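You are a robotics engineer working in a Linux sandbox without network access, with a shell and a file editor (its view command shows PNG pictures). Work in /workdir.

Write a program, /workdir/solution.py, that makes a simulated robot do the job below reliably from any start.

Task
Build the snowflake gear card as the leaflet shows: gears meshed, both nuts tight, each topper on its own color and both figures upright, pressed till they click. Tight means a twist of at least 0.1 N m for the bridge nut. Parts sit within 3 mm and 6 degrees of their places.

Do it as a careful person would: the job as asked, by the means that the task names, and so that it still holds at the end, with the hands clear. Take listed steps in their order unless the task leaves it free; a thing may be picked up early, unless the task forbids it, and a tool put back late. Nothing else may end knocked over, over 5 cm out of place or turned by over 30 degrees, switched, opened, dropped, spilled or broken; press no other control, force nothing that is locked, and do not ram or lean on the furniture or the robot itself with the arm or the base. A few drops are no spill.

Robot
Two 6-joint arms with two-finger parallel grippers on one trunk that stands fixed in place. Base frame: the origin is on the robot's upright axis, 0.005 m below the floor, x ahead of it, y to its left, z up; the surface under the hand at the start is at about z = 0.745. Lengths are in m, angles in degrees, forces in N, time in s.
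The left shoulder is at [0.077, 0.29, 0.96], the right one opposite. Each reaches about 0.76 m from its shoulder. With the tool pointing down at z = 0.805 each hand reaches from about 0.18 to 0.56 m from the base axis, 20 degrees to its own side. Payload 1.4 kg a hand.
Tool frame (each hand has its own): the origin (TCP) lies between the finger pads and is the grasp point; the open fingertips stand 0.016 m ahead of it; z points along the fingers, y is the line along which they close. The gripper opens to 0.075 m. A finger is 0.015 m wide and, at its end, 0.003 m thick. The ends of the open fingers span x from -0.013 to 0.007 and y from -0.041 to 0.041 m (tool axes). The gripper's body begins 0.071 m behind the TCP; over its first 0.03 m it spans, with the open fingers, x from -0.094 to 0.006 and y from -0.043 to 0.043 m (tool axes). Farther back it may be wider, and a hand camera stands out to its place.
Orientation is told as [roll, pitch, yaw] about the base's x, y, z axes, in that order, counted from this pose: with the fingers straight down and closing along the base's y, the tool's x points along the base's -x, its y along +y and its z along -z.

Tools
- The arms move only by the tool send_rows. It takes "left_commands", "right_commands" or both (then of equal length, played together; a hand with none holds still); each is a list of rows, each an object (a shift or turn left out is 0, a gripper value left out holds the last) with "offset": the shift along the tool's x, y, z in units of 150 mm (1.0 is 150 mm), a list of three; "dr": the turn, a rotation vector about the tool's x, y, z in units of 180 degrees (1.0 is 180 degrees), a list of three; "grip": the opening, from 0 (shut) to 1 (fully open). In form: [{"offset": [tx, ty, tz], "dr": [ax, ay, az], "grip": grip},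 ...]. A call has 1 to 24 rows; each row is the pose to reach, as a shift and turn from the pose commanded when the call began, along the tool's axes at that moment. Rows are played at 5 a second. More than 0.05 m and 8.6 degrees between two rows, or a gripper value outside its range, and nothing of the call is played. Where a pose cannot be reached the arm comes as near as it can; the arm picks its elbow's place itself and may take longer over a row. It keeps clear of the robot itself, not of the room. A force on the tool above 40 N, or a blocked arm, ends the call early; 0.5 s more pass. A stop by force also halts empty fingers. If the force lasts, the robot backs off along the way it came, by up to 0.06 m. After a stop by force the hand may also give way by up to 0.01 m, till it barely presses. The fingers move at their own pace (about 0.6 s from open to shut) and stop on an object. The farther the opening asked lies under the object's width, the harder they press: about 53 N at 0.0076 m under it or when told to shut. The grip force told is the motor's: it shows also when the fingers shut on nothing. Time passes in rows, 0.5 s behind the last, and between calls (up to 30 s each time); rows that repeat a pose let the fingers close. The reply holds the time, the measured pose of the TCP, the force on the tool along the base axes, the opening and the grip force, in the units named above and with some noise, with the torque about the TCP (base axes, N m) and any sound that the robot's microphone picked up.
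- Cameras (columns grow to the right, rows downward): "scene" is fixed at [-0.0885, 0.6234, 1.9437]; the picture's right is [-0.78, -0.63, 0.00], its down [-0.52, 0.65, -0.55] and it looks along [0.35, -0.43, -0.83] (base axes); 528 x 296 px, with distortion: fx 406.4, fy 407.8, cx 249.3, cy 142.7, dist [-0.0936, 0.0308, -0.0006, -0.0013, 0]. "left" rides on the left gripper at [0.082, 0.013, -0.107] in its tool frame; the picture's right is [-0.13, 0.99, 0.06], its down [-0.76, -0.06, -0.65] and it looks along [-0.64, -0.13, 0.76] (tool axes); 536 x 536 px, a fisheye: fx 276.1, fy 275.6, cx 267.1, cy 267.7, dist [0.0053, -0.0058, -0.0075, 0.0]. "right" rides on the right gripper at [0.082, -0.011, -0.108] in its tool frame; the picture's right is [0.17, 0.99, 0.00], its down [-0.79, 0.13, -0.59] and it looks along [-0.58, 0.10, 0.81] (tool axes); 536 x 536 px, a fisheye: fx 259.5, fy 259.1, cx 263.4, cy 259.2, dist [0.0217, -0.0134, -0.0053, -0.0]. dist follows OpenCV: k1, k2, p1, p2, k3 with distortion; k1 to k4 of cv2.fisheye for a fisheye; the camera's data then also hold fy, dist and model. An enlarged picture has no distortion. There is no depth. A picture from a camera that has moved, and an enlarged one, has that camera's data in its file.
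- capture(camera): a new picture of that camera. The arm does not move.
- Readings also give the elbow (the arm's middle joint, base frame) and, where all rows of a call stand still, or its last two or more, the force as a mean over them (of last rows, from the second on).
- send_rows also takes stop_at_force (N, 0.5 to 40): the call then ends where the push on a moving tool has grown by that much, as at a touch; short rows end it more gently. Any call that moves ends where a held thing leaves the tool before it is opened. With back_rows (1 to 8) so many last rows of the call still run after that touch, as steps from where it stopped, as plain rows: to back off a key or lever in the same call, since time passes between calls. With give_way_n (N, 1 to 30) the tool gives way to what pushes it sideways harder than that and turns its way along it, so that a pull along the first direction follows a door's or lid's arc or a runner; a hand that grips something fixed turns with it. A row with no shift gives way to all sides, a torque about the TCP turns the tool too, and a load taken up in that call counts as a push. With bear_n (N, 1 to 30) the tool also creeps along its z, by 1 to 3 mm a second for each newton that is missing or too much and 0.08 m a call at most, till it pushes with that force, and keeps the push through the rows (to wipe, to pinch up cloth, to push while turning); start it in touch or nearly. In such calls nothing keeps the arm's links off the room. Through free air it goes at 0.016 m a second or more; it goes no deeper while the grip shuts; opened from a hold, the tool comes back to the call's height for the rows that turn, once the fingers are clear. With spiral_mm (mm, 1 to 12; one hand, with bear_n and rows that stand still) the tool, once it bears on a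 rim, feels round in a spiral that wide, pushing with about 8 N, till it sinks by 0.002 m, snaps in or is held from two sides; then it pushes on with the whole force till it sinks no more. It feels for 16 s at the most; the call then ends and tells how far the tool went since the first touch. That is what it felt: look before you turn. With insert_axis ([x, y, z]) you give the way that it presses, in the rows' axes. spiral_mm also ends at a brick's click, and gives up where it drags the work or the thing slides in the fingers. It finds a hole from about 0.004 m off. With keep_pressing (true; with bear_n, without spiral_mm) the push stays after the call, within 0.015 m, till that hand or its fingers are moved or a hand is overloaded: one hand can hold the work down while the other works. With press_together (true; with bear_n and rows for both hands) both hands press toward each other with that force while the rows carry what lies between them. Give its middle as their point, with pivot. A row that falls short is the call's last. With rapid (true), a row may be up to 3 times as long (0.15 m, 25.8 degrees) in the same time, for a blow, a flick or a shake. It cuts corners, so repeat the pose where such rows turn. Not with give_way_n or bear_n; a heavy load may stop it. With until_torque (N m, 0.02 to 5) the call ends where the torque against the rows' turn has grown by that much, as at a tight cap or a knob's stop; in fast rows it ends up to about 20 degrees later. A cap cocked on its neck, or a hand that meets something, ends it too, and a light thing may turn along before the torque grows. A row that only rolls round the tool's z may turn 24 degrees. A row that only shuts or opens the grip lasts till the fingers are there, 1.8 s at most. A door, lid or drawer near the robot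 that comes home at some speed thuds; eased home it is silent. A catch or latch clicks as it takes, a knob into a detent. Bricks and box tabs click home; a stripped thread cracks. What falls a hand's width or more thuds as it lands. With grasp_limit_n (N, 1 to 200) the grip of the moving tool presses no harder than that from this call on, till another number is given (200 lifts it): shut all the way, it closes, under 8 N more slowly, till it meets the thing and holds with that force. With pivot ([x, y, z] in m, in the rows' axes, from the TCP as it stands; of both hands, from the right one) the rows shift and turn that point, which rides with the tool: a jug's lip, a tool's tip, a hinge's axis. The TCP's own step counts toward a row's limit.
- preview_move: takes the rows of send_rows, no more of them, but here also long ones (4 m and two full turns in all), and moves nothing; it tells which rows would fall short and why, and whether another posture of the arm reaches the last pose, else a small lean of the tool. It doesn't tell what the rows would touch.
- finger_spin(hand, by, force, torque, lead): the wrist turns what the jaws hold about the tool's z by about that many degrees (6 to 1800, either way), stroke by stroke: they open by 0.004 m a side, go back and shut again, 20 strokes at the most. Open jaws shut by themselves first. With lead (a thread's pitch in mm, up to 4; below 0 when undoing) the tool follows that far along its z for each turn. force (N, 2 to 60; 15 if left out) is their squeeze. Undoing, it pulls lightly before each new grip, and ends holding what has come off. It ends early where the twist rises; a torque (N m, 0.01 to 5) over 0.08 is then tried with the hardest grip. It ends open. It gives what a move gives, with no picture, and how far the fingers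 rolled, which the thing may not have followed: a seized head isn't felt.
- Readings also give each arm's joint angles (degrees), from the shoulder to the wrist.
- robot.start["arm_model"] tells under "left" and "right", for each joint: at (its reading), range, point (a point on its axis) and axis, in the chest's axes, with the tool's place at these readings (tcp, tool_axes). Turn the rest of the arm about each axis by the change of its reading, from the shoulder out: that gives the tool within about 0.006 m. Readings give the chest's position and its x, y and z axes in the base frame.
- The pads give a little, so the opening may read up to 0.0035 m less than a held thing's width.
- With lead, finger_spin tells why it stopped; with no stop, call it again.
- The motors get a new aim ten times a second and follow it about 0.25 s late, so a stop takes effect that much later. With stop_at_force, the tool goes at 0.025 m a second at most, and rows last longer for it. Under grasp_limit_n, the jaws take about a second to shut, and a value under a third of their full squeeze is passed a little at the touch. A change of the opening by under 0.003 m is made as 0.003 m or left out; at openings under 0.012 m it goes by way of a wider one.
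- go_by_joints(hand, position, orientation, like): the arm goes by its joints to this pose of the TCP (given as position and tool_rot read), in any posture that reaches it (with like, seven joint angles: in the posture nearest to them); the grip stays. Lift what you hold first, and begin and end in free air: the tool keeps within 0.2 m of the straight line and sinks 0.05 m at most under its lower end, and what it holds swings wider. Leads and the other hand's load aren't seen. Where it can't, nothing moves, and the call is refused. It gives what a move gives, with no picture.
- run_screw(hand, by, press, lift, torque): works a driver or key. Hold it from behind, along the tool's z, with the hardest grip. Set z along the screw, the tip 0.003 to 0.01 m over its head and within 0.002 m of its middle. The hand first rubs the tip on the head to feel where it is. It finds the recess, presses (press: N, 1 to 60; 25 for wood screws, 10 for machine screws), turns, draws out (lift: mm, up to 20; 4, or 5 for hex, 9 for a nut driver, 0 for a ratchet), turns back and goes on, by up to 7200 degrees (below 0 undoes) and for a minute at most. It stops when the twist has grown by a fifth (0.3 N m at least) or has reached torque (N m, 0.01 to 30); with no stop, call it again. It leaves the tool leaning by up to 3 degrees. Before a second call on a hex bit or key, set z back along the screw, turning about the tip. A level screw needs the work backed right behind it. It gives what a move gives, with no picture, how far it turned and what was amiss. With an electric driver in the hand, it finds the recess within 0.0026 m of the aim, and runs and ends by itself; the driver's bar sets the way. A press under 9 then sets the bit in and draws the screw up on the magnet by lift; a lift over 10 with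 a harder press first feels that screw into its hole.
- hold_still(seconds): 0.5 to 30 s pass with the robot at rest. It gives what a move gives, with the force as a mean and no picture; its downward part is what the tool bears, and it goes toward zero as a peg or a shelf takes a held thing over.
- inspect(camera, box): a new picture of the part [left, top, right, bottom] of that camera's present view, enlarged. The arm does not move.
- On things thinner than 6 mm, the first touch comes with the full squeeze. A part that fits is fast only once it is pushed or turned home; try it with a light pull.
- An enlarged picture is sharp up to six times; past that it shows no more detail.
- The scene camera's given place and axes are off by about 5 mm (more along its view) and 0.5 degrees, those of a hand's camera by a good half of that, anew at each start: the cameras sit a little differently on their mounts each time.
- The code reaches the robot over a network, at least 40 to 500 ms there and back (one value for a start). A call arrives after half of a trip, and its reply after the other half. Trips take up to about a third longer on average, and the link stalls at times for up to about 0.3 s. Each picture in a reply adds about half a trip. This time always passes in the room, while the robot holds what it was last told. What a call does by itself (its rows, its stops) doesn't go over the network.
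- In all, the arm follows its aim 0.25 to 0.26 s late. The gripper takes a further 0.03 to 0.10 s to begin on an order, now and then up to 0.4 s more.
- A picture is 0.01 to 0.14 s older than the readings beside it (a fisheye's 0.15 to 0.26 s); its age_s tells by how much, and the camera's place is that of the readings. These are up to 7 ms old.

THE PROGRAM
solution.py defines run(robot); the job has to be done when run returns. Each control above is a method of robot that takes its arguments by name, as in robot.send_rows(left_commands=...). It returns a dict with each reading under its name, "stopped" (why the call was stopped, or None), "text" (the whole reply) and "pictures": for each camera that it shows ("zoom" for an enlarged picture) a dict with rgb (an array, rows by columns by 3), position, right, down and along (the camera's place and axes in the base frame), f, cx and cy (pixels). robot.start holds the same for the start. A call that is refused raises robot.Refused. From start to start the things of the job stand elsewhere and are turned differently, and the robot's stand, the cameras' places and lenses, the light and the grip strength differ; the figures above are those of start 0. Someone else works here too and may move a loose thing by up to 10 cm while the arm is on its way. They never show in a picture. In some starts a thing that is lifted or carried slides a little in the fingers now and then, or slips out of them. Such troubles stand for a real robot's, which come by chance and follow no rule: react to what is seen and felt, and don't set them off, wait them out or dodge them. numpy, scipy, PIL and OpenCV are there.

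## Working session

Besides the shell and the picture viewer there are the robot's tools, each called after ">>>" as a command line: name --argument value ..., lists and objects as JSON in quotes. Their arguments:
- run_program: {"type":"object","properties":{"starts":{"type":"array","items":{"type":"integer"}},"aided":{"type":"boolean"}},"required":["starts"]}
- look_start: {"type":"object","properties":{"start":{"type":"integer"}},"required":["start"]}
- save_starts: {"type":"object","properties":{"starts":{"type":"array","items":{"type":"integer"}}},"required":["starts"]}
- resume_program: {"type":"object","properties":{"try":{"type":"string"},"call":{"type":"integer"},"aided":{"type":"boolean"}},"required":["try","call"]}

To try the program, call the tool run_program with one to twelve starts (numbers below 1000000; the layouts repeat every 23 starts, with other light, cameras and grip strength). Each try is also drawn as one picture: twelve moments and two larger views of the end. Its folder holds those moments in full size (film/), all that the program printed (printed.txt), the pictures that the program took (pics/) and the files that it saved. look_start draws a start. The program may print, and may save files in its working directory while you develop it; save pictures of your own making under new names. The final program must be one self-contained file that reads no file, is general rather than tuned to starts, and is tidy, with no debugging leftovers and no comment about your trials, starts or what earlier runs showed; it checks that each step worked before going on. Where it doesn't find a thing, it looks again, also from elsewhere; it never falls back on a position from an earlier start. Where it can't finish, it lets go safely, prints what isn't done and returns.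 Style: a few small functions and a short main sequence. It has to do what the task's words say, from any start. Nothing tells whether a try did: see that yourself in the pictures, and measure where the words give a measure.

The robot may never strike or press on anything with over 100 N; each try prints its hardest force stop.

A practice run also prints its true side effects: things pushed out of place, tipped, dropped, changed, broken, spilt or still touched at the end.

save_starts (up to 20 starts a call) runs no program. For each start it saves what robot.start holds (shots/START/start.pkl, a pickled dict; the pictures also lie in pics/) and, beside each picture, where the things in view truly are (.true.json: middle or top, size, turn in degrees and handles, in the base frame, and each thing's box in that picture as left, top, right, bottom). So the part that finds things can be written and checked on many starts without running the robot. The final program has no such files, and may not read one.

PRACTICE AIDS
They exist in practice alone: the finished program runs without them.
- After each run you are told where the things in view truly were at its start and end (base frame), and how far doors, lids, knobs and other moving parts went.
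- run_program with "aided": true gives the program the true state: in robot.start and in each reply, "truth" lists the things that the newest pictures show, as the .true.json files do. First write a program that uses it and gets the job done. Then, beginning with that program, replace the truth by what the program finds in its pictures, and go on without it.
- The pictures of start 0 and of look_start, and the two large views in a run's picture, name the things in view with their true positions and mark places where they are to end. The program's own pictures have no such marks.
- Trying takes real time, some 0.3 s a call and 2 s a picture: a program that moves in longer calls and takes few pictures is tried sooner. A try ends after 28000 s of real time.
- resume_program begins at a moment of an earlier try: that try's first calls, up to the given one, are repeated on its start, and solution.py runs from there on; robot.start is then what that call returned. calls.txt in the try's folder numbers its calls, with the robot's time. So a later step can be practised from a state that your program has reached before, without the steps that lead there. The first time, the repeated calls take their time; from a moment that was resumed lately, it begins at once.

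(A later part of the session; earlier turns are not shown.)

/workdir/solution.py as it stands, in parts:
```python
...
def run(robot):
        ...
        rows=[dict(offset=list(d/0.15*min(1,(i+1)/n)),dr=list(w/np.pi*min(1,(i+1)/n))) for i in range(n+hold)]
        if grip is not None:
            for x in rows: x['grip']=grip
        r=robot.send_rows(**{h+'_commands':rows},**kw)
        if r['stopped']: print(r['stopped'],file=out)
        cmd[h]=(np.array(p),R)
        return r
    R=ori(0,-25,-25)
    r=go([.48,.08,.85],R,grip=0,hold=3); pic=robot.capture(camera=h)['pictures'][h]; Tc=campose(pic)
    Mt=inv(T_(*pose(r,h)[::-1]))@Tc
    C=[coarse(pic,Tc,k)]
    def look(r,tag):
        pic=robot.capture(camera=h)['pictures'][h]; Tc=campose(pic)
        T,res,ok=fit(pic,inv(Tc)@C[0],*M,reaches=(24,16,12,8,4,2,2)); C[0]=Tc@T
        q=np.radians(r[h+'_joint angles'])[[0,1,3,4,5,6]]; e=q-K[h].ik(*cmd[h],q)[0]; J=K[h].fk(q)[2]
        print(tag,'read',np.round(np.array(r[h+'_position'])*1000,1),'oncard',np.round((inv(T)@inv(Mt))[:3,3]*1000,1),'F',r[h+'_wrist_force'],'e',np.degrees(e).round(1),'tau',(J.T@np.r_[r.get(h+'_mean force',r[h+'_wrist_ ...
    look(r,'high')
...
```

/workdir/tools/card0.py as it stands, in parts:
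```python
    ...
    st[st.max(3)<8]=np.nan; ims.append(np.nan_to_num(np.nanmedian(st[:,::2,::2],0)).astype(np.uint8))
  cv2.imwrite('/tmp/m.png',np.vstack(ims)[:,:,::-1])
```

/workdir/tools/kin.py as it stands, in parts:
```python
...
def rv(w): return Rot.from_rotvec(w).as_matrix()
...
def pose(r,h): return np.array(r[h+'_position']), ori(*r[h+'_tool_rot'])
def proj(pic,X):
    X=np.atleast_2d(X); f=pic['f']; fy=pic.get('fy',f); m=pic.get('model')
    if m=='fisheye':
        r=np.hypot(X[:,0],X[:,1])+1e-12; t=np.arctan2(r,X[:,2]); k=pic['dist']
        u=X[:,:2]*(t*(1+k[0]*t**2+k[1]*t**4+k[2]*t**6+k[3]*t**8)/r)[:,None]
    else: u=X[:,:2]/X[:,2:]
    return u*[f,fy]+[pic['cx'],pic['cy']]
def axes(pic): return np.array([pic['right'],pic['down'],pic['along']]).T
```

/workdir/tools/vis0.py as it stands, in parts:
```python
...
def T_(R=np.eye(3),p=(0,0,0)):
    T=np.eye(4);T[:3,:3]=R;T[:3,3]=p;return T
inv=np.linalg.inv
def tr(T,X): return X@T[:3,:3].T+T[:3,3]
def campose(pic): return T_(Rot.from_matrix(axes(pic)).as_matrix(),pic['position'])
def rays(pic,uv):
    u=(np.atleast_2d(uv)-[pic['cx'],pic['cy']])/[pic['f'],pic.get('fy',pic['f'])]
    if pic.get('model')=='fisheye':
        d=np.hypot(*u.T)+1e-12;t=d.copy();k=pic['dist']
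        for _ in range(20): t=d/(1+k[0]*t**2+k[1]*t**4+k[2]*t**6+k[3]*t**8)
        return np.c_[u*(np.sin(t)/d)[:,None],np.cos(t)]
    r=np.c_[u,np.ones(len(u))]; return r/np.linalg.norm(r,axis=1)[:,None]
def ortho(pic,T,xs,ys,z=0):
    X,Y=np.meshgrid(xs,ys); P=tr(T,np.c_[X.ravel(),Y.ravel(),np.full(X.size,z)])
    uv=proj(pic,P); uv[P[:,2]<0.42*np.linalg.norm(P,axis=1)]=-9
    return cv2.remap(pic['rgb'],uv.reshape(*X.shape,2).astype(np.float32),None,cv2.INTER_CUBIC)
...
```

>>> run_program --starts '[0]'

```text
start 0: the program ran to its end; ended at 46 s after 51 calls; force stops 0; side effects: none; picture: runs/008_start0/film.png
truly, at the start (base frame, m): red gear middle [0.393, 0.148, 0.764], turned 86.0 degrees; green gear middle [0.304, 0.402, 0.764], turned 102.0 degrees; yellow gear middle [0.456, 0.251, 0.764], turned 113.0 degrees; blue gear middle [0.593, 0.381, 0.764], turned 57.0 degrees; pink gear middle [0.535, 0.237, 0.764], turned 17.0 degrees; teal gear middle [0.435, 0.361, 0.764], turned -36.0 degrees; steel spacer middle [0.416, 0.417, 0.751], turned -76.0 degrees; steel spacer middle [0.462, -0.218, 0.757], turned -163.0 degrees; white bridge strip middle [0.342, -0.079, 0.761], turned -84.0 degrees; red snowflake topper middle [0.424, -0.196, 0.763], turned -26.0 degrees; green snowflake topper middle [0.6, 0.055, 0.757], turned -173.0 degrees; yellow snowflake topper middle [0.362, 0.095, 0.757], turned -108.0 degrees; blue snowflake topper middle [0.535, -0.215, 0.757], turned 169.0 degrees; pink snowflake topper middle [0.588, -0.033, 0.757], turned 84.0 degrees; teal snowflake topper middle [0.601, -0.239, 0.757], turned -85.0 degrees; bridge nut middle [0.416, -0.253, 0.757], turned -5.0 degrees
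truly, at the end (base frame, m): red gear middle [0.393, 0.148, 0.764], turned 86.0 degrees; green gear middle [0.304, 0.402, 0.764], turned 102.0 degrees; yellow gear middle [0.456, 0.251, 0.764], turned 113.0 degrees; blue gear middle [0.593, 0.381, 0.764], turned 57.0 degrees; pink gear middle [0.535, 0.237, 0.764], turned 17.0 degrees; teal gear middle [0.435, 0.361, 0.764], turned -36.0 degrees; steel spacer middle [0.416, 0.417, 0.751], turned -76.0 degrees; steel spacer middle [0.462, -0.218, 0.757], turned -163.0 degrees; white bridge strip middle [0.343, -0.079, 0.761], turned -84.0 degrees; red snowflake topper middle [0.424, -0.196, 0.763], turned -26.0 degrees; green snowflake topper middle [0.627, 0.05, 0.754], turned -154.0 degrees; yellow snowflake topper middle [0.362, 0.095, 0.757], turned -108.0 degrees; blue snowflake topper middle [0.535, -0.215, 0.757], turned 169.0 degrees; pink snowflake topper middle [0.614, -0.039, 0.757], turned 113.0 degrees; teal snowflake topper middle [0.602, -0.239, 0.757], turned -85.0 degrees; bridge nut middle [0.416, -0.253, 0.757], turned -5.0 degrees
```

```bash
cd /workdir; sed 's/  */ /g' runs/008_start0/log.txt
```

```text
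high read [475.4 79.7 850.4] oncard [-18.1 -11. 91.7] F [-3.8, 1.0, -0.2] e [ 0.4 -0.5 0.6 0.4 0.3 0.4] tau [ 0.26 0.72 1.59 1.13 -0.09 0.04]
low read [453.5 92.8 800.5] oncard [-30.3 -32.3 42.6] F [3.5, -2.2, -0.6] e [ 0.2 -0. -0.1 0.4 0.3 0.3] tau [ 0.12 -0.36 -1.34 -0.9 -0.05 0.04]
0 read [456.1 90.9 783.9] oncard [-28.8 -29. 26.8] F [-0.3, -0.4, 2.3] e [ 0.2 -0.8 -0.1 0.3 0.3 0.3] tau [ 0.16 -0.86 -0.6 -0.13 -0.08 0.07]
4 read [456.2 90.9 779.7] oncard [-28.8 -29. 22.5] F [-0.3, 0.2, 2.3] e [ 0.2 -0.7 -0.2 0.3 0.3 0.3] tau [ 0.03 -0.8 -0.26 0.09 0.01 0.05]
8 read [456.4 90.4 775.4] oncard [-28.7 -28.7 17.9] F [0.1, -0.2, 2.6] e [ 0.3 -0.6 -0.4 0.4 0.3 0.3] tau [-0.03 -0.79 -0.42 -0.02 0.03 -0. ]
12 read [456.9 90.5 772.4] oncard [-28.6 -28.2 15.2] F [-0.4, -0.1, 0.9] e [ 0.2 -0.7 -0.3 0.4 0.3 0.3] tau [ 0.13 -0.85 -0.4 0.01 -0.03 -0.01]
16 read [456.7 90.7 769.2] oncard [-28.6 -28.2 12.3] F [-0.5, -0.3, 3.2] e [ 0.2 -1. -0.2 0.5 0.3 0.3] tau [ 0.19 -1.52 -1.07 -0.28 -0.05 0.05]
24 read [456.9 90.3 769. ] oncard [-28.5 -28. 12.3] F [-2.9, 1.8, 6.8] e [ 0.2 -2. -0.5 1.8 0.3 0.3] tau [ 0.05 -2.1 -0.23 0.51 0.03 0.06]
32 read [464.2 86.7 768.5] oncard [-28.7 -28.2 12.5] F [-2.2, 0.9, 7.6] e [ 0.2 -2.8 -0.7 0.7 0.3 0.3] tau [ 0.11 -3.03 -1.11 0.08 0. 0.02]
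40 read [471.8 82.9 767.7] oncard [-28.9 -28.4 12.8] F [-3.9, 1.9, 10.3] e [ 0.2 -3.4 -0.8 -0.4 0.4 0.3] tau [ 0.19 -3.49 -0.67 0.44 -0.07 0.02]
50 read [476.3 80.4 767. ] oncard [-29.1 -28.6 12.8] F [-8.4, 4.7, 14.5] e [ 0.2 -4.5 -1. -0.4 0.4 0.3] tau [ 0.18 -5.07 -0.64 0.79 0.01 -0.02]
60 read [488.6 74.3 766.3] oncard [-29.3 -29.2 13.1] F [-5.9, 2.8, 15.3] e [ 0.2 -4.9 -1.6 -2.2 0.4 0.3] tau [ 0.28 -5.92 -1.99 -0.1 -0.05 0.06]
70 read [499.5 68.3 765.3] oncard [-30.4 -28.8 12.9] F [-7.0, 2.4, 17.7] e [ 0.2 -5.4 -2.1 -3.8 0.4 0.3] tau [ 0.15 -6.62 -2.04 -0.12 -0.03 0.02]
50 read [499.4 68.3 765.9] oncard [-30.3 -28.8 13. ] F [1.8, -1.1, 7.1] e [ 0.2 -2.3 -2.2 -6.9 0.4 0.3] tau [ 0.22 -3.94 -3.09 -1.33 -0.07 0.05]
30 read [486.7 75.1 767.3] oncard [-30.5 -30.7 12.9] F [4.7, -2.6, 2.6] e [ 0.2 -0.6 -1.5 -5.9 0.3 0.3] tau [ 0.37 -1.9 -2.67 -1.48 -0.11 0.1 ]
10 read [465.9 85.9 769.4] oncard [-32.3 -35.9 12.5] F [4.2, -2.5, -1.4] e [ 0.2 0.7 -0.7 -2.6 0.3 0.3] tau [ 0.13 -0.59 -1.79 -1.19 -0.07 0.05]
0 read [454.4 92.1 771.2] oncard [-38.5 -46.9 13.3] F [3.2, -2.6, -1.8] e [ 0.2 1. -0.1 -0.7 0.3 0.2] tau [ 0.33 0.38 -0.68 -0.66 -0.08 0.03]
-20 read [450.6 94.2 787.6] oncard [-40.9 -51.1 29.3] F [-1.2, -0.5, -2.1] e [ 0.2 1. 0.7 -0.8 0.3 0.2] tau [0.01 0.92 0.51 0.05 0. 0.03]
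press read [457.8 90.4 769.2] oncard [-36.6 -43.4 12.3] F [-0.8, -1.3, 4.3] e [ 0.2 -1.4 -0.4 0.8 0.3 0.2] tau [ 0.66 -1.71 -0.97 -0.14 -0.21 0.08]
drag5 read [457.5 89.6 769.1] oncard [-36.6 -43.3 12.3] F [1.7, -0.7, 4.0] e [ 0. -0.9 -1.1 0.6 0.2 0. ] tau [-0.07 -2.53 -2.15 -0.8 0.09 0.03]
drag10 read [456.5 88.7 768.9] oncard [-36.6 -43.6 12.5] F [2.2, -1.0, 5.2] e [-0.2 -0.7 -1.3 -0.4 0. -0.3] tau [-0.22 -2.27 -2.2 -0.91 0.15 -0.06]
drag20 read [455.6 88.3 768.6] oncard [-36.7 -43.9 12.7] F [4.4, -0.5, 1.8] e [-0.6 -0.2 -1.4 -2.4 0.4 -0.5] tau [-0.5 -1.9 -2.59 -1.37 0.23 -0.12]
drag30 read [448.1 87.6 768.5] oncard [-36.3 -49. 12.8] F [5.0, -0.8, 1.2] e [-0.5 -0.1 -1.2 -3.4 0.8 -0.6] tau [-0.68 -1.59 -2.59 -1.47 0.33 -0.13]
drag40 read [436.7 86.9 768.4] oncard [-36.1 -50.3 12.7] F [5.5, -1.8, 0.9] e [-0.5 -0.3 -1.1 -3.2 0.7 -0.5] tau [-0.66 -1.4 -2.66 -1.53 0.3 -0.06]
up read [453.8 93.4 819.2] oncard [-39.4 -35.1 60.5] F [-0.2, -1.1, -1.3] e [ 0.1 1.2 0.1 -0.6 0.5 0.3] tau [ 0.4 0.44 0.17 -0.07 -0.17 0.12]
[[ 0.102 0.994 0.043 0.49 ]
 [-0.994 0.104 -0.035 0.06 ]
 [-0.039 -0.039 0.998 0.756]
 [ 0. 0. 0. 1. ]]
```

>>> save_starts --starts '[8,9,10,11,12]'

```text
shots/8: start.pkl, pics/000_scene.true.json, pics/000_right.true.json, pics/000_left.true.json
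shots/9: start.pkl, pics/000_scene.true.json, pics/000_right.true.json, pics/000_left.true.json
shots/10: start.pkl, pics/000_scene.true.json, pics/000_right.true.json, pics/000_left.true.json
shots/11: start.pkl, pics/000_scene.true.json, pics/000_right.true.json, pics/000_left.true.json
shots/12: start.pkl, pics/000_scene.true.json, pics/000_right.true.json, pics/000_left.true.json
```

```bash
cd /workdir; sed -i "s|    else: u=X\[:,:2\]/X\[:,2:\]|    else:\n        u=X[:,:2]/X[:,2:]\n        if m=='radial':\n            r=(u**2).sum(1)[:,None]; u=u*(1+pic['dist'][0]*r+pic['dist'][1]*r*r)|" tools/kin.py; cat > /tmp/d.py <<'EOF'
import sys,json,pickle; sys.path.insert(0,'tools')
from card0 import *
ims=[]
for s in range(13):
    d=pickle.load(open(f'shots/{s}/start.pkl','rb')); pic=d['pictures']['scene']
    o=ortho(pic,inv(campose(pic))@T_(rv([0,0,-np.pi/2])),np.arange(-.5,.5,.002),np.arange(.8,.2,-.002),.755)
    o=(255*(o/255.)**.7).astype(np.uint8)
    for x in (.3,.4,.5,.6,.7): cv2.line(o,(0,int((.8-x)/.002)),(12,int((.8-x)/.002)),(0,255,0)); cv2.putText(o,str(x),(14,int((.8-x)/.002)+4),0,.35,(0,255,0))
    for y in (-.3,.3): cv2.circle(o,(int((.5-y)/.002),int(.74/.002)),int(.53/.002),(0,255,255))
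    cv2.putText(o,str(s),(470,20),0,.6,(255,0,0),2)
    ims.append(o); seen={}
    for c in ['scene','left','right']:
        for t in json.load(open(f'shots/{s}/pics/000_{c}.true.json'))['things']: seen[(t['name'],tuple(t['centre']))]=t
    if s>7: print(s,[(t['name'],t['centre'],t['tilt'],t['yaw'],t['size'][0]) for t in seen.values() if t['tilt'] or 'strip' in t['name'] or t['centre'][0]>.66])
ims+=[ims[0]*0]*2
cv2.imwrite('/tmp/m.png',np.vstack([np.hstack(ims[i:i+3]) for i in range(0,15,3)])[:,:,::-1])
EOF
python3 /tmp/d.py
```

```text
8 [('white bridge strip', [0.267, 0.063, 0.752], 0, 89.0, 0.291)]
9 [('white bridge strip', [0.318, 0.179, 0.751], 3, 98.0, 0.26)]
10 [('pink gear', [0.732, 0.261, 0.751], 0, 18.0, 0.037), ('white bridge strip', [0.32, -0.055, 0.748], 20, 88.0, 0.273), ('pink snowflake topper', [0.34, -0.147, 0.748], 42, 34.0, 0.026)]
11 [('white bridge strip', [0.219, -0.039, 0.767], 0, 81.0, 0.269)]
12 [('green gear', [0.326, 0.273, 0.764], 13, -24.0, 0.048), ('yellow gear', [0.236, 0.202, 0.763], 13, -141.0, 0.035), ('white bridge strip', [0.258, -0.144, 0.763], 3, -90.0, 0.277), ('pink snowflake topper', [0.198, -0.363, 0.753], 1, -104.0, 0.027)]
```

View /tmp/m.png

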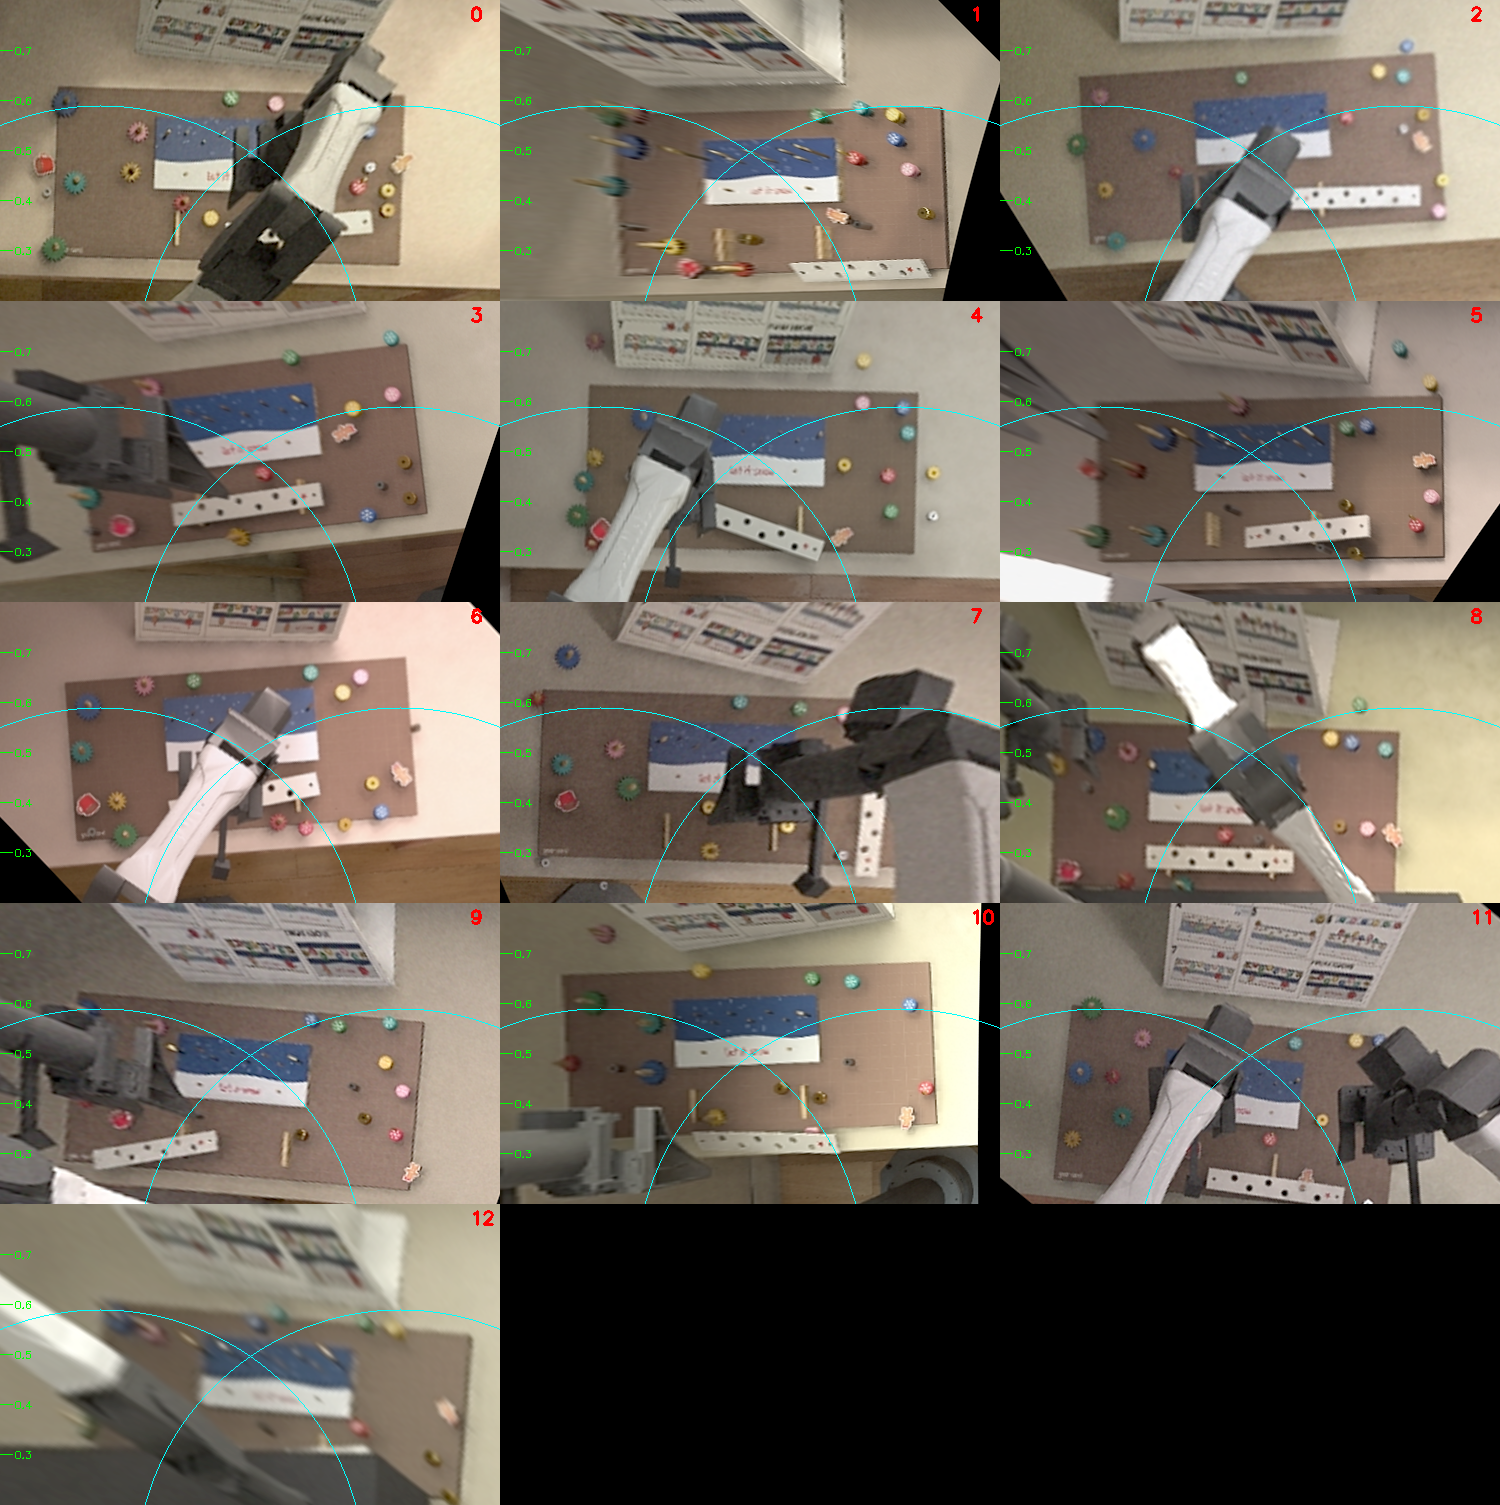

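```bash
cd /workdir; cat > /tmp/e.py <<'EOF'
import sys,json,pickle; sys.path.insert(0,'tools')
from card0 import *
np.set_printoptions(suppress=True,linewidth=200,precision=1)
A=[];B=[];Ms=[]
for s in range(13):
    d=pickle.load(open(f'shots/{s}/start.pkl','rb'))
    for h in ('left','right'):
        pic=d['pictures'][h]; T=inv(campose(pic))@T_(*pose(d,h)[::-1]); Ms.append(inv(T)[:3,3]*1000)
        for sg in (1,-1):
            A.append(ortho(pic,T@T_(np.array([[0,0,1],[sg,0,0],[0,1,0]])),np.arange(20,70,.125)/1000,np.arange(-50,25,.125)/1000,.0063))
            B.append(ortho(pic,T@T_(np.array([[1,0,0],[0,0,sg],[0,1,0]])),np.arange(-40,10,.125)/1000,np.arange(-50,25,.125)/1000,.0375))
print(np.abs(Ms).min(0),np.abs(Ms).max(0))
def grid(o,x0,y0,s=8):
    o=(255*(o/255.)**.6).astype(np.uint8).copy()
    for x in range(-300,300,10):
        for y in range(-300,300,10): cv2.drawMarker(o,(int((x-x0)*s),int((y-y0)*s)),(0,255,0),0,5)
        cv2.putText(o,str(x),(int((x-x0)*s),10),0,.35,(255,255,0)); cv2.putText(o,str(x),(0,int((x-y0)*s)),0,.35,(255,255,0))
    return o
L=pickle.load(open('runs/007_start0/log.pkl','rb'))['log']
cv2.imwrite('/tmp/m.png',np.hstack([grid(np.median(A,0),20,-50),grid(np.median(B,0),-40,-50),grid(A[2],20,-50),grid(A[3],20,-50),grid(B[2],-40,-50)])[:,:,::-1])
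for s in (1,2,6):
    pic=pickle.load(open(f'shots/{s}/start.pkl','rb'))['pictures']['scene']
    for uv in {1:[(1028-792,194),(967-792,373)],2:[(600,606-444),(671,650-444)],6:[(657,1517-1332),(722,1555-1332)]}[s]:
        r=axes(pic)@rays(pic,np.array(uv)/1.5)[0]; print(s,[(pic['position']+r*(z-pic['position'][2])/r[2])*1000 for z in (.87,.893)])
EOF
python3 /tmp/e.py
```

```text
[ 75.7   1.6 104.9] [ 87.3  12.7 111.5]
1 [array([177.9, 274. , 870. ]), array([185.9, 126.8, 893. ])]
1 [array([ 172.6, -475.9,  870. ]), array([ 181.3, -526.9,  893. ])]
2 [array([ 127.5, -446.1,  870. ]), array([ 131.2, -428.7,  893. ])]
2 [array([ -66., -422.,  870.]), array([ -57.6, -405.2,  893. ])]
6 [array([  84.3, -379.6,  870. ]), array([  86.6, -364.7,  893. ])]
6 [array([ -42.1, -396.5,  870. ]), array([ -36.6, -381.2,  893. ])]
```

View /tmp/m.png

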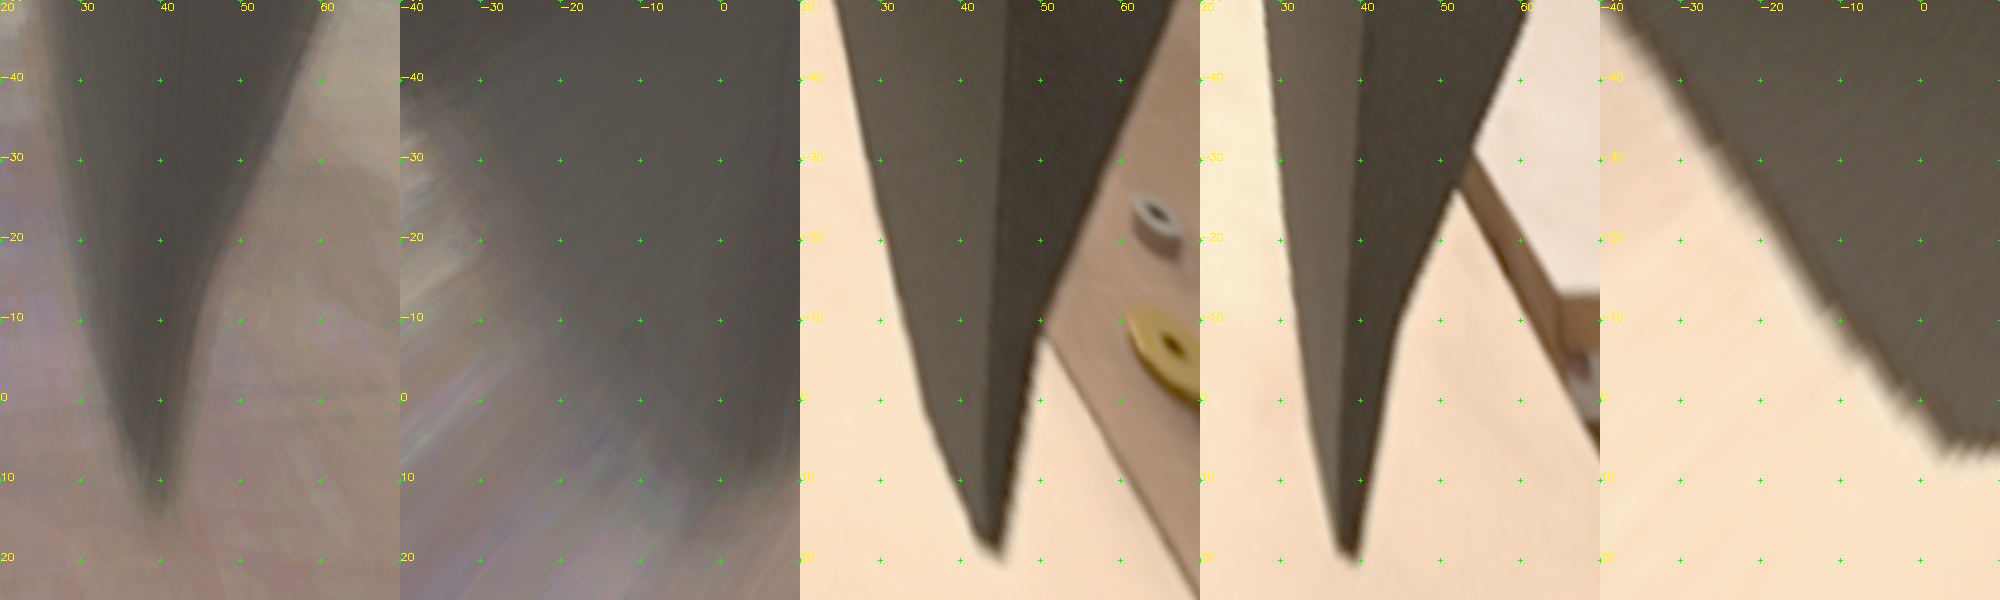

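```bash
cd /workdir && ls -la . tools runs shots && cat tools/kin.py && cat tools/vis0.py && cat tools/card0.py
```

```text
.:
total 32
drwxr-xr-x  7 agent agent 4096 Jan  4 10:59 .
drwxr-xr-x 22 root  root  4096 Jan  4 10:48 ..
drwxr-xr-x  2 agent agent 4096 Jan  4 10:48 pics
drwxr-xr-x 13 agent agent 4096 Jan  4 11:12 runs
drwxr-xr-x 15 agent agent 4096 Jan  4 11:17 shots
-rw-r--r--  1 agent agent 1990 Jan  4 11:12 solution.py
drwxr-xr-x  3 agent agent 4096 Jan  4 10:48 start0
drwxr-xr-x  3 agent agent 4096 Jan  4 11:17 tools

runs:
total 52
drwxr-xr-x 13 agent agent 4096 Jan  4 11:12 .
drwxr-xr-x  7 agent agent 4096 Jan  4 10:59 ..
drwxr-xr-x  3 agent agent 4096 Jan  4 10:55 002_start0
drwxr-xr-x  4 agent agent 4096 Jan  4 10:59 003_start0
drwxr-xr-x  4 agent agent 4096 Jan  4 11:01 004_start0
drwxr-xr-x  4 agent agent 4096 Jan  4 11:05 005_start0
drwxr-xr-x  4 agent agent 4096 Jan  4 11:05 005_start1
drwxr-xr-x  4 agent agent 4096 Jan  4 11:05 005_start2
drwxr-xr-x  4 agent agent 4096 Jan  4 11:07 006_start0
drwxr-xr-x  4 agent agent 4096 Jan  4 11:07 006_start1
drwxr-xr-x  4 agent agent 4096 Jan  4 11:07 006_start2
drwxr-xr-x  4 agent agent 4096 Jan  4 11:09 007_start0
drwxr-xr-x  4 agent agent 4096 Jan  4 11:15 008_start0

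shots:
total 60
drwxr-xr-x 15 agent agent 4096 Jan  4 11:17 .
drwxr-xr-x  7 agent agent 4096 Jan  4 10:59 ..
drwxr-xr-x  3 agent agent 4096 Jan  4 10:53 0
drwxr-xr-x  3 agent agent 4096 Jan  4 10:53 1
drwxr-xr-x  3 agent agent 4096 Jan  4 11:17 10
drwxr-xr-x  3 agent agent 4096 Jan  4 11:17 11
drwxr-xr-x  3 agent agent 4096 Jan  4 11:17 12
drwxr-xr-x  3 agent agent 4096 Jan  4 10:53 2
drwxr-xr-x  3 agent agent 4096 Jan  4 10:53 3
drwxr-xr-x  3 agent agent 4096 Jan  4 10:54 4
drwxr-xr-x  3 agent agent 4096 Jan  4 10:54 5
drwxr-xr-x  3 agent agent 4096 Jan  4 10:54 6
drwxr-xr-x  3 agent agent 4096 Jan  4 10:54 7
drwxr-xr-x  3 agent agent 4096 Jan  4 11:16 8
drwxr-xr-x  3 agent agent 4096 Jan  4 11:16 9

tools:
total 28
drwxr-xr-x 3 agent agent 4096 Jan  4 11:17 .
drwxr-xr-x 7 agent agent 4096 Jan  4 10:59 ..
drwxr-xr-x 2 agent agent 4096 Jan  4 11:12 __pycache__
-rw-r--r-- 1 agent agent 2586 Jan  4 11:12 card0.py
-rw-r--r-- 1 agent agent 1870 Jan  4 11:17 kin.py
-rw-r--r-- 1 agent agent  679 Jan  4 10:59 mont.py
-rw-r--r-- 1 agent agent 2608 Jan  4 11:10 vis0.py
import numpy as np
from scipy.spatial.transform import Rotation as Rot
R0=np.diag([-1.,1,-1])
def rv(w): return Rot.from_rotvec(w).as_matrix()
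class Kin:
    def __init__(s,start,h):
        m=start['arm_model'][h]; k=[0,1,3,4,5,6]
        s.at=np.radians(m['at'])[k]; s.rng=np.radians(m['range'])[k]
        s.pt=np.array(m['point'])[k]+[0,0,0.96]; s.ax=np.array(m['axis'])[k]; s.ax/=np.linalg.norm(s.ax,axis=1)[:,None]
        s.tcp=np.array(m['tcp'])+[0,0,.96]; s.R=Rot.from_matrix(np.array(m['tool_axes']).T).as_matrix()
    def fk(s,q):
        R=np.eye(3); t=np.zeros(3); A=[];P=[]
        for i in range(6):
            A.append(R@s.ax[i]);P.append(R@s.pt[i]+t)
            Ri=rv(s.ax[i]*(q[i]-s.at[i])); t=t+R@(s.pt[i]-Ri@s.pt[i]); R=R@Ri
        p=R@s.tcp+t; A=np.array(A)
        return p,R@s.R,np.vstack([np.cross(A,p-np.array(P)).T,A.T])
    def ik(s,p,R,q):
        q=q.copy()
        for _ in range(50):
            a,B,J=s.fk(q); e=np.r_[p-a,Rot.from_matrix(R@B.T).as_rotvec()]
            if np.abs(e).max()<1e-6:break
            d=np.linalg.solve(J.T@J+1e-5*np.eye(6),J.T@e); q=np.clip(q+d*min(1,0.3/np.abs(d).max()),s.rng[:,0],s.rng[:,1])
        return q,np.abs(e).max()
def ori(r,p,y): return Rot.from_euler('xyz',[r,p,y],degrees=True).as_matrix()@R0
def pose(r,h): return np.array(r[h+'_position']), ori(*r[h+'_tool_rot'])
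def proj(pic,X):
    X=np.atleast_2d(X); f=pic['f']; fy=pic.get('fy',f); m=pic.get('model')
    if m=='fisheye':
        r=np.hypot(X[:,0],X[:,1])+1e-12; t=np.arctan2(r,X[:,2]); k=pic['dist']
        u=X[:,:2]*(t*(1+k[0]*t**2+k[1]*t**4+k[2]*t**6+k[3]*t**8)/r)[:,None]
    else:
        u=X[:,:2]/X[:,2:]
        if m=='radial':
            r=(u**2).sum(1)[:,None]; u=u*(1+pic['dist'][0]*r+pic['dist'][1]*r*r)
    return u*[f,fy]+[pic['cx'],pic['cy']]
def axes(pic): return np.array([pic['right'],pic['down'],pic['along']]).T
import numpy as np, cv2
from kin import *
from scipy import ndimage as ndi
def T_(R=np.eye(3),p=(0,0,0)):
    T=np.eye(4);T[:3,:3]=R;T[:3,3]=p;return T
inv=np.linalg.inv
def tr(T,X): return X@T[:3,:3].T+T[:3,3]
def campose(pic): return T_(Rot.from_matrix(axes(pic)).as_matrix(),pic['position'])
def rays(pic,uv):
    u=(np.atleast_2d(uv)-[pic['cx'],pic['cy']])/[pic['f'],pic.get('fy',pic['f'])]
    if pic.get('model')=='fisheye':
        d=np.hypot(*u.T)+1e-12;t=d.copy();k=pic['dist']
        for _ in range(20): t=d/(1+k[0]*t**2+k[1]*t**4+k[2]*t**6+k[3]*t**8)
        return np.c_[u*(np.sin(t)/d)[:,None],np.cos(t)]
    r=np.c_[u,np.ones(len(u))]; return r/np.linalg.norm(r,axis=1)[:,None]
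def ortho(pic,T,xs,ys,z=0):
    X,Y=np.meshgrid(xs,ys); P=tr(T,np.c_[X.ravel(),Y.ravel(),np.full(X.size,z)])
    uv=proj(pic,P); uv[P[:,2]<0.42*np.linalg.norm(P,axis=1)]=-9
    return cv2.remap(pic['rgb'],uv.reshape(*X.shape,2).astype(np.float32),None,cv2.INTER_CUBIC)
def edges(pic,img,T,P,N,W,reach):
    X=tr(T,P); uv=proj(pic,X)
    t=proj(pic,tr(T,P+1e-4*np.cross([0,0,1],N)))-uv; n=t[:,::-1]*[1,-1]; n/=np.linalg.norm(n,axis=1)[:,None]
    n*=np.sign(((proj(pic,tr(T,P+1e-4*N))-uv)*n).sum(1))[:,None]
    s=np.arange(-reach-2,reach+2.01,0.5)
    m=(uv[:,None]+s[None,:,None]*n[:,None]).astype(np.float32)
    pr=cv2.remap(img,m,None,cv2.INTER_CUBIC,borderMode=cv2.BORDER_REPLICATE)
    g=(ndi.gaussian_filter1d(pr,1.5,axis=1,order=1)*W[:,None]).sum(2)[:,3:-3]; s=s[3:-3]
    k=np.argmax(g[:,1:-1]*np.exp(-(s[1:-1]/reach)**2/2),1)+1; i=np.arange(len(P))
    a,b,c=g[i,k-1],g[i,k],g[i,k+1]
    off=s[k]+0.25*np.clip((a-c)/(a-2*b+c-1e-9),-2,2)
    ok=(b>1.0)&(uv>3).all(1)&(uv<532).all(1)&(X[:,2]>0.45*np.linalg.norm(X,axis=1))
    return uv+off[:,None]*n,n,ok,b
def fit(pic,T,P,N,W,reaches=(12,8,4,2,2)):
    img=cv2.GaussianBlur(pic['rgb'].astype(np.float32),(0,0),0.6)
    for reach in reaches:
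        e,n,ok,b=edges(pic,img,T,P,N,W,reach)
        for c in (reach/2,reach/4,reach/8):
            res=lambda T:((proj(pic,tr(T,P))-e)*n).sum(1)
            r=res(T); step=lambda d:T@T_(rv(d[3:]),d[:3])
            J=np.array([(res(step(d*1e-5))-r)/1e-5 for d in np.eye(6)]).T
            w=ok/(1+(r/c)**2)**2*np.minimum(1,b/6)
            T=step(-np.linalg.solve(J.T@(J*w[:,None])+np.eye(6),J.T@(w*r)))
    return T,r,ok
def poly(pts,step):
    P=[];N=[]
    for a,b in zip(pts[:-1],pts[1:]):
        a=np.array(a,float);b=np.array(b,float);L=np.linalg.norm(b-a);k=max(1,int(L/step))
        P+=[np.r_[a+(b-a)*(i+.5)/k,0] for i in range(k)];N+=[[(b-a)[1]/L,-(b-a)[0]/L,0]]*k
    return np.array(P),np.array(N)
import sys,json,pickle; sys.path.insert(0,'tools')
from vis0 import *
from scipy.optimize import least_squares
np.set_printoptions(suppress=True,linewidth=200,precision=3)
def wave(u): return -10.7+3.15*np.cos(u*2*np.pi/146.67)
def model(k):
    P,N=poly(np.array([[-110,-52.5],[110,-52.5],[110,52.5],[-110,52.5],[-110,-52.5]]),2.0)
    W=np.where(P[:,1:2]<-10.7,[[-.58,-.58,-.58]],[[.7,0,-.7]])
    u=np.linspace(108,-108,100); P2,N2=poly(np.c_[u,wave(u)],2)
    return np.r_[P,P2]*k,np.r_[N,N2],np.r_[W,np.tile([-.7,-.7,0],(len(P2),1))]
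def coarse(pic,Tc,k):
    xs=np.arange(.25,.8,.003);ys=np.arange(-.35,.35,.003)
    o=ortho(pic,inv(Tc),xs,ys,.755).astype(np.float32)+4
    L=np.log(o); br=L[...,2]-L[...,0]; v=L.mean(2)
    blue=np.clip((br-.05)/.1,0,1)*(v>3.3); white=np.clip((v-4.5)/.4,0,1)*(L[...,0]-L[...,1]<.12)*(1-blue)
    best=(-1e9,)
    for a in np.radians(np.arange(-110,-69,3)):
        g=np.arange(-60,61)*.003/k; X,Y=np.meshgrid(g,g); u=X*np.cos(a)+Y*np.sin(a); w=-X*np.sin(a)+Y*np.cos(a)
        ins=(abs(u)<110)&(abs(w)<52.5); near=(abs(u)<125)&(abs(w)<65)
        s=sum(cv2.filter2D(m.astype(np.float32),-1,(2.*t-near).astype(np.float32),borderType=0) for m,t in((blue,ins&(w>wave(u))),(white,ins&(w<wave(u)))))
        i,j=np.unravel_index(s.argmax(),s.shape)
        best=max(best,(s.max(),a,xs[j],ys[i]))
    return T_(rv([0,0,best[1]]),[best[2],best[3],.755])
if __name__=='__main__':
  out={}
  for s,k in ((0,.296/220),(1,.266/220),(2,.259/220)):
    D=pickle.load(open(f'runs/005_start{s}/log.pkl','rb')); M=model(k); res=[]
    for e in D['log']:
        if 'pic' not in e: continue
        pic=e['pic'];Tc=campose(pic)
        inits=[inv(Tc)@x['Tc']@x['T'] for x in res if x['h']==e['h'] and x['good']>150][-1:]
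        if e['tag']=='rand': inits.append(inv(Tc)@coarse(pic,Tc,k))
        T,r,ok=max((fit(pic,T0,*M,reaches=(24,16,12,8,4,2,2)) for T0 in inits),key=lambda f:(f[2]&(abs(f[1])<.4)).sum())
        res.append(dict(h=e['h'],tag=e['tag'],T=T,Tc=Tc,good=(ok&(abs(r)<.4)).sum(),r=e['r'],pic=pic,p=e['p'],R=e['R']))
    print(s,[int(x['good']) for x in res if x['tag']=='rand'])
    out[s]=dict(k=k,res=res,start=D['start'])
  pickle.dump(out,open('/tmp/track.pkl','wb'))
  ims=[]
  for s in out:
    k=out[s]['k']; st=np.array([ortho(x['pic'],x['T'],np.arange(-115,115,.125)*k,np.arange(55,-55,-.125)*k) for x in out[s]['res'] if x['tag']=='rand' and x['good']>180][:14]).astype(np.float32)
    st[st.max(3)<8]=np.nan; ims.append(np.nan_to_num(np.nanmedian(st[:,::2,::2],0)).astype(np.uint8))
  cv2.imwrite('/tmp/m.png',np.vstack(ims)[:,:,::-1])
```

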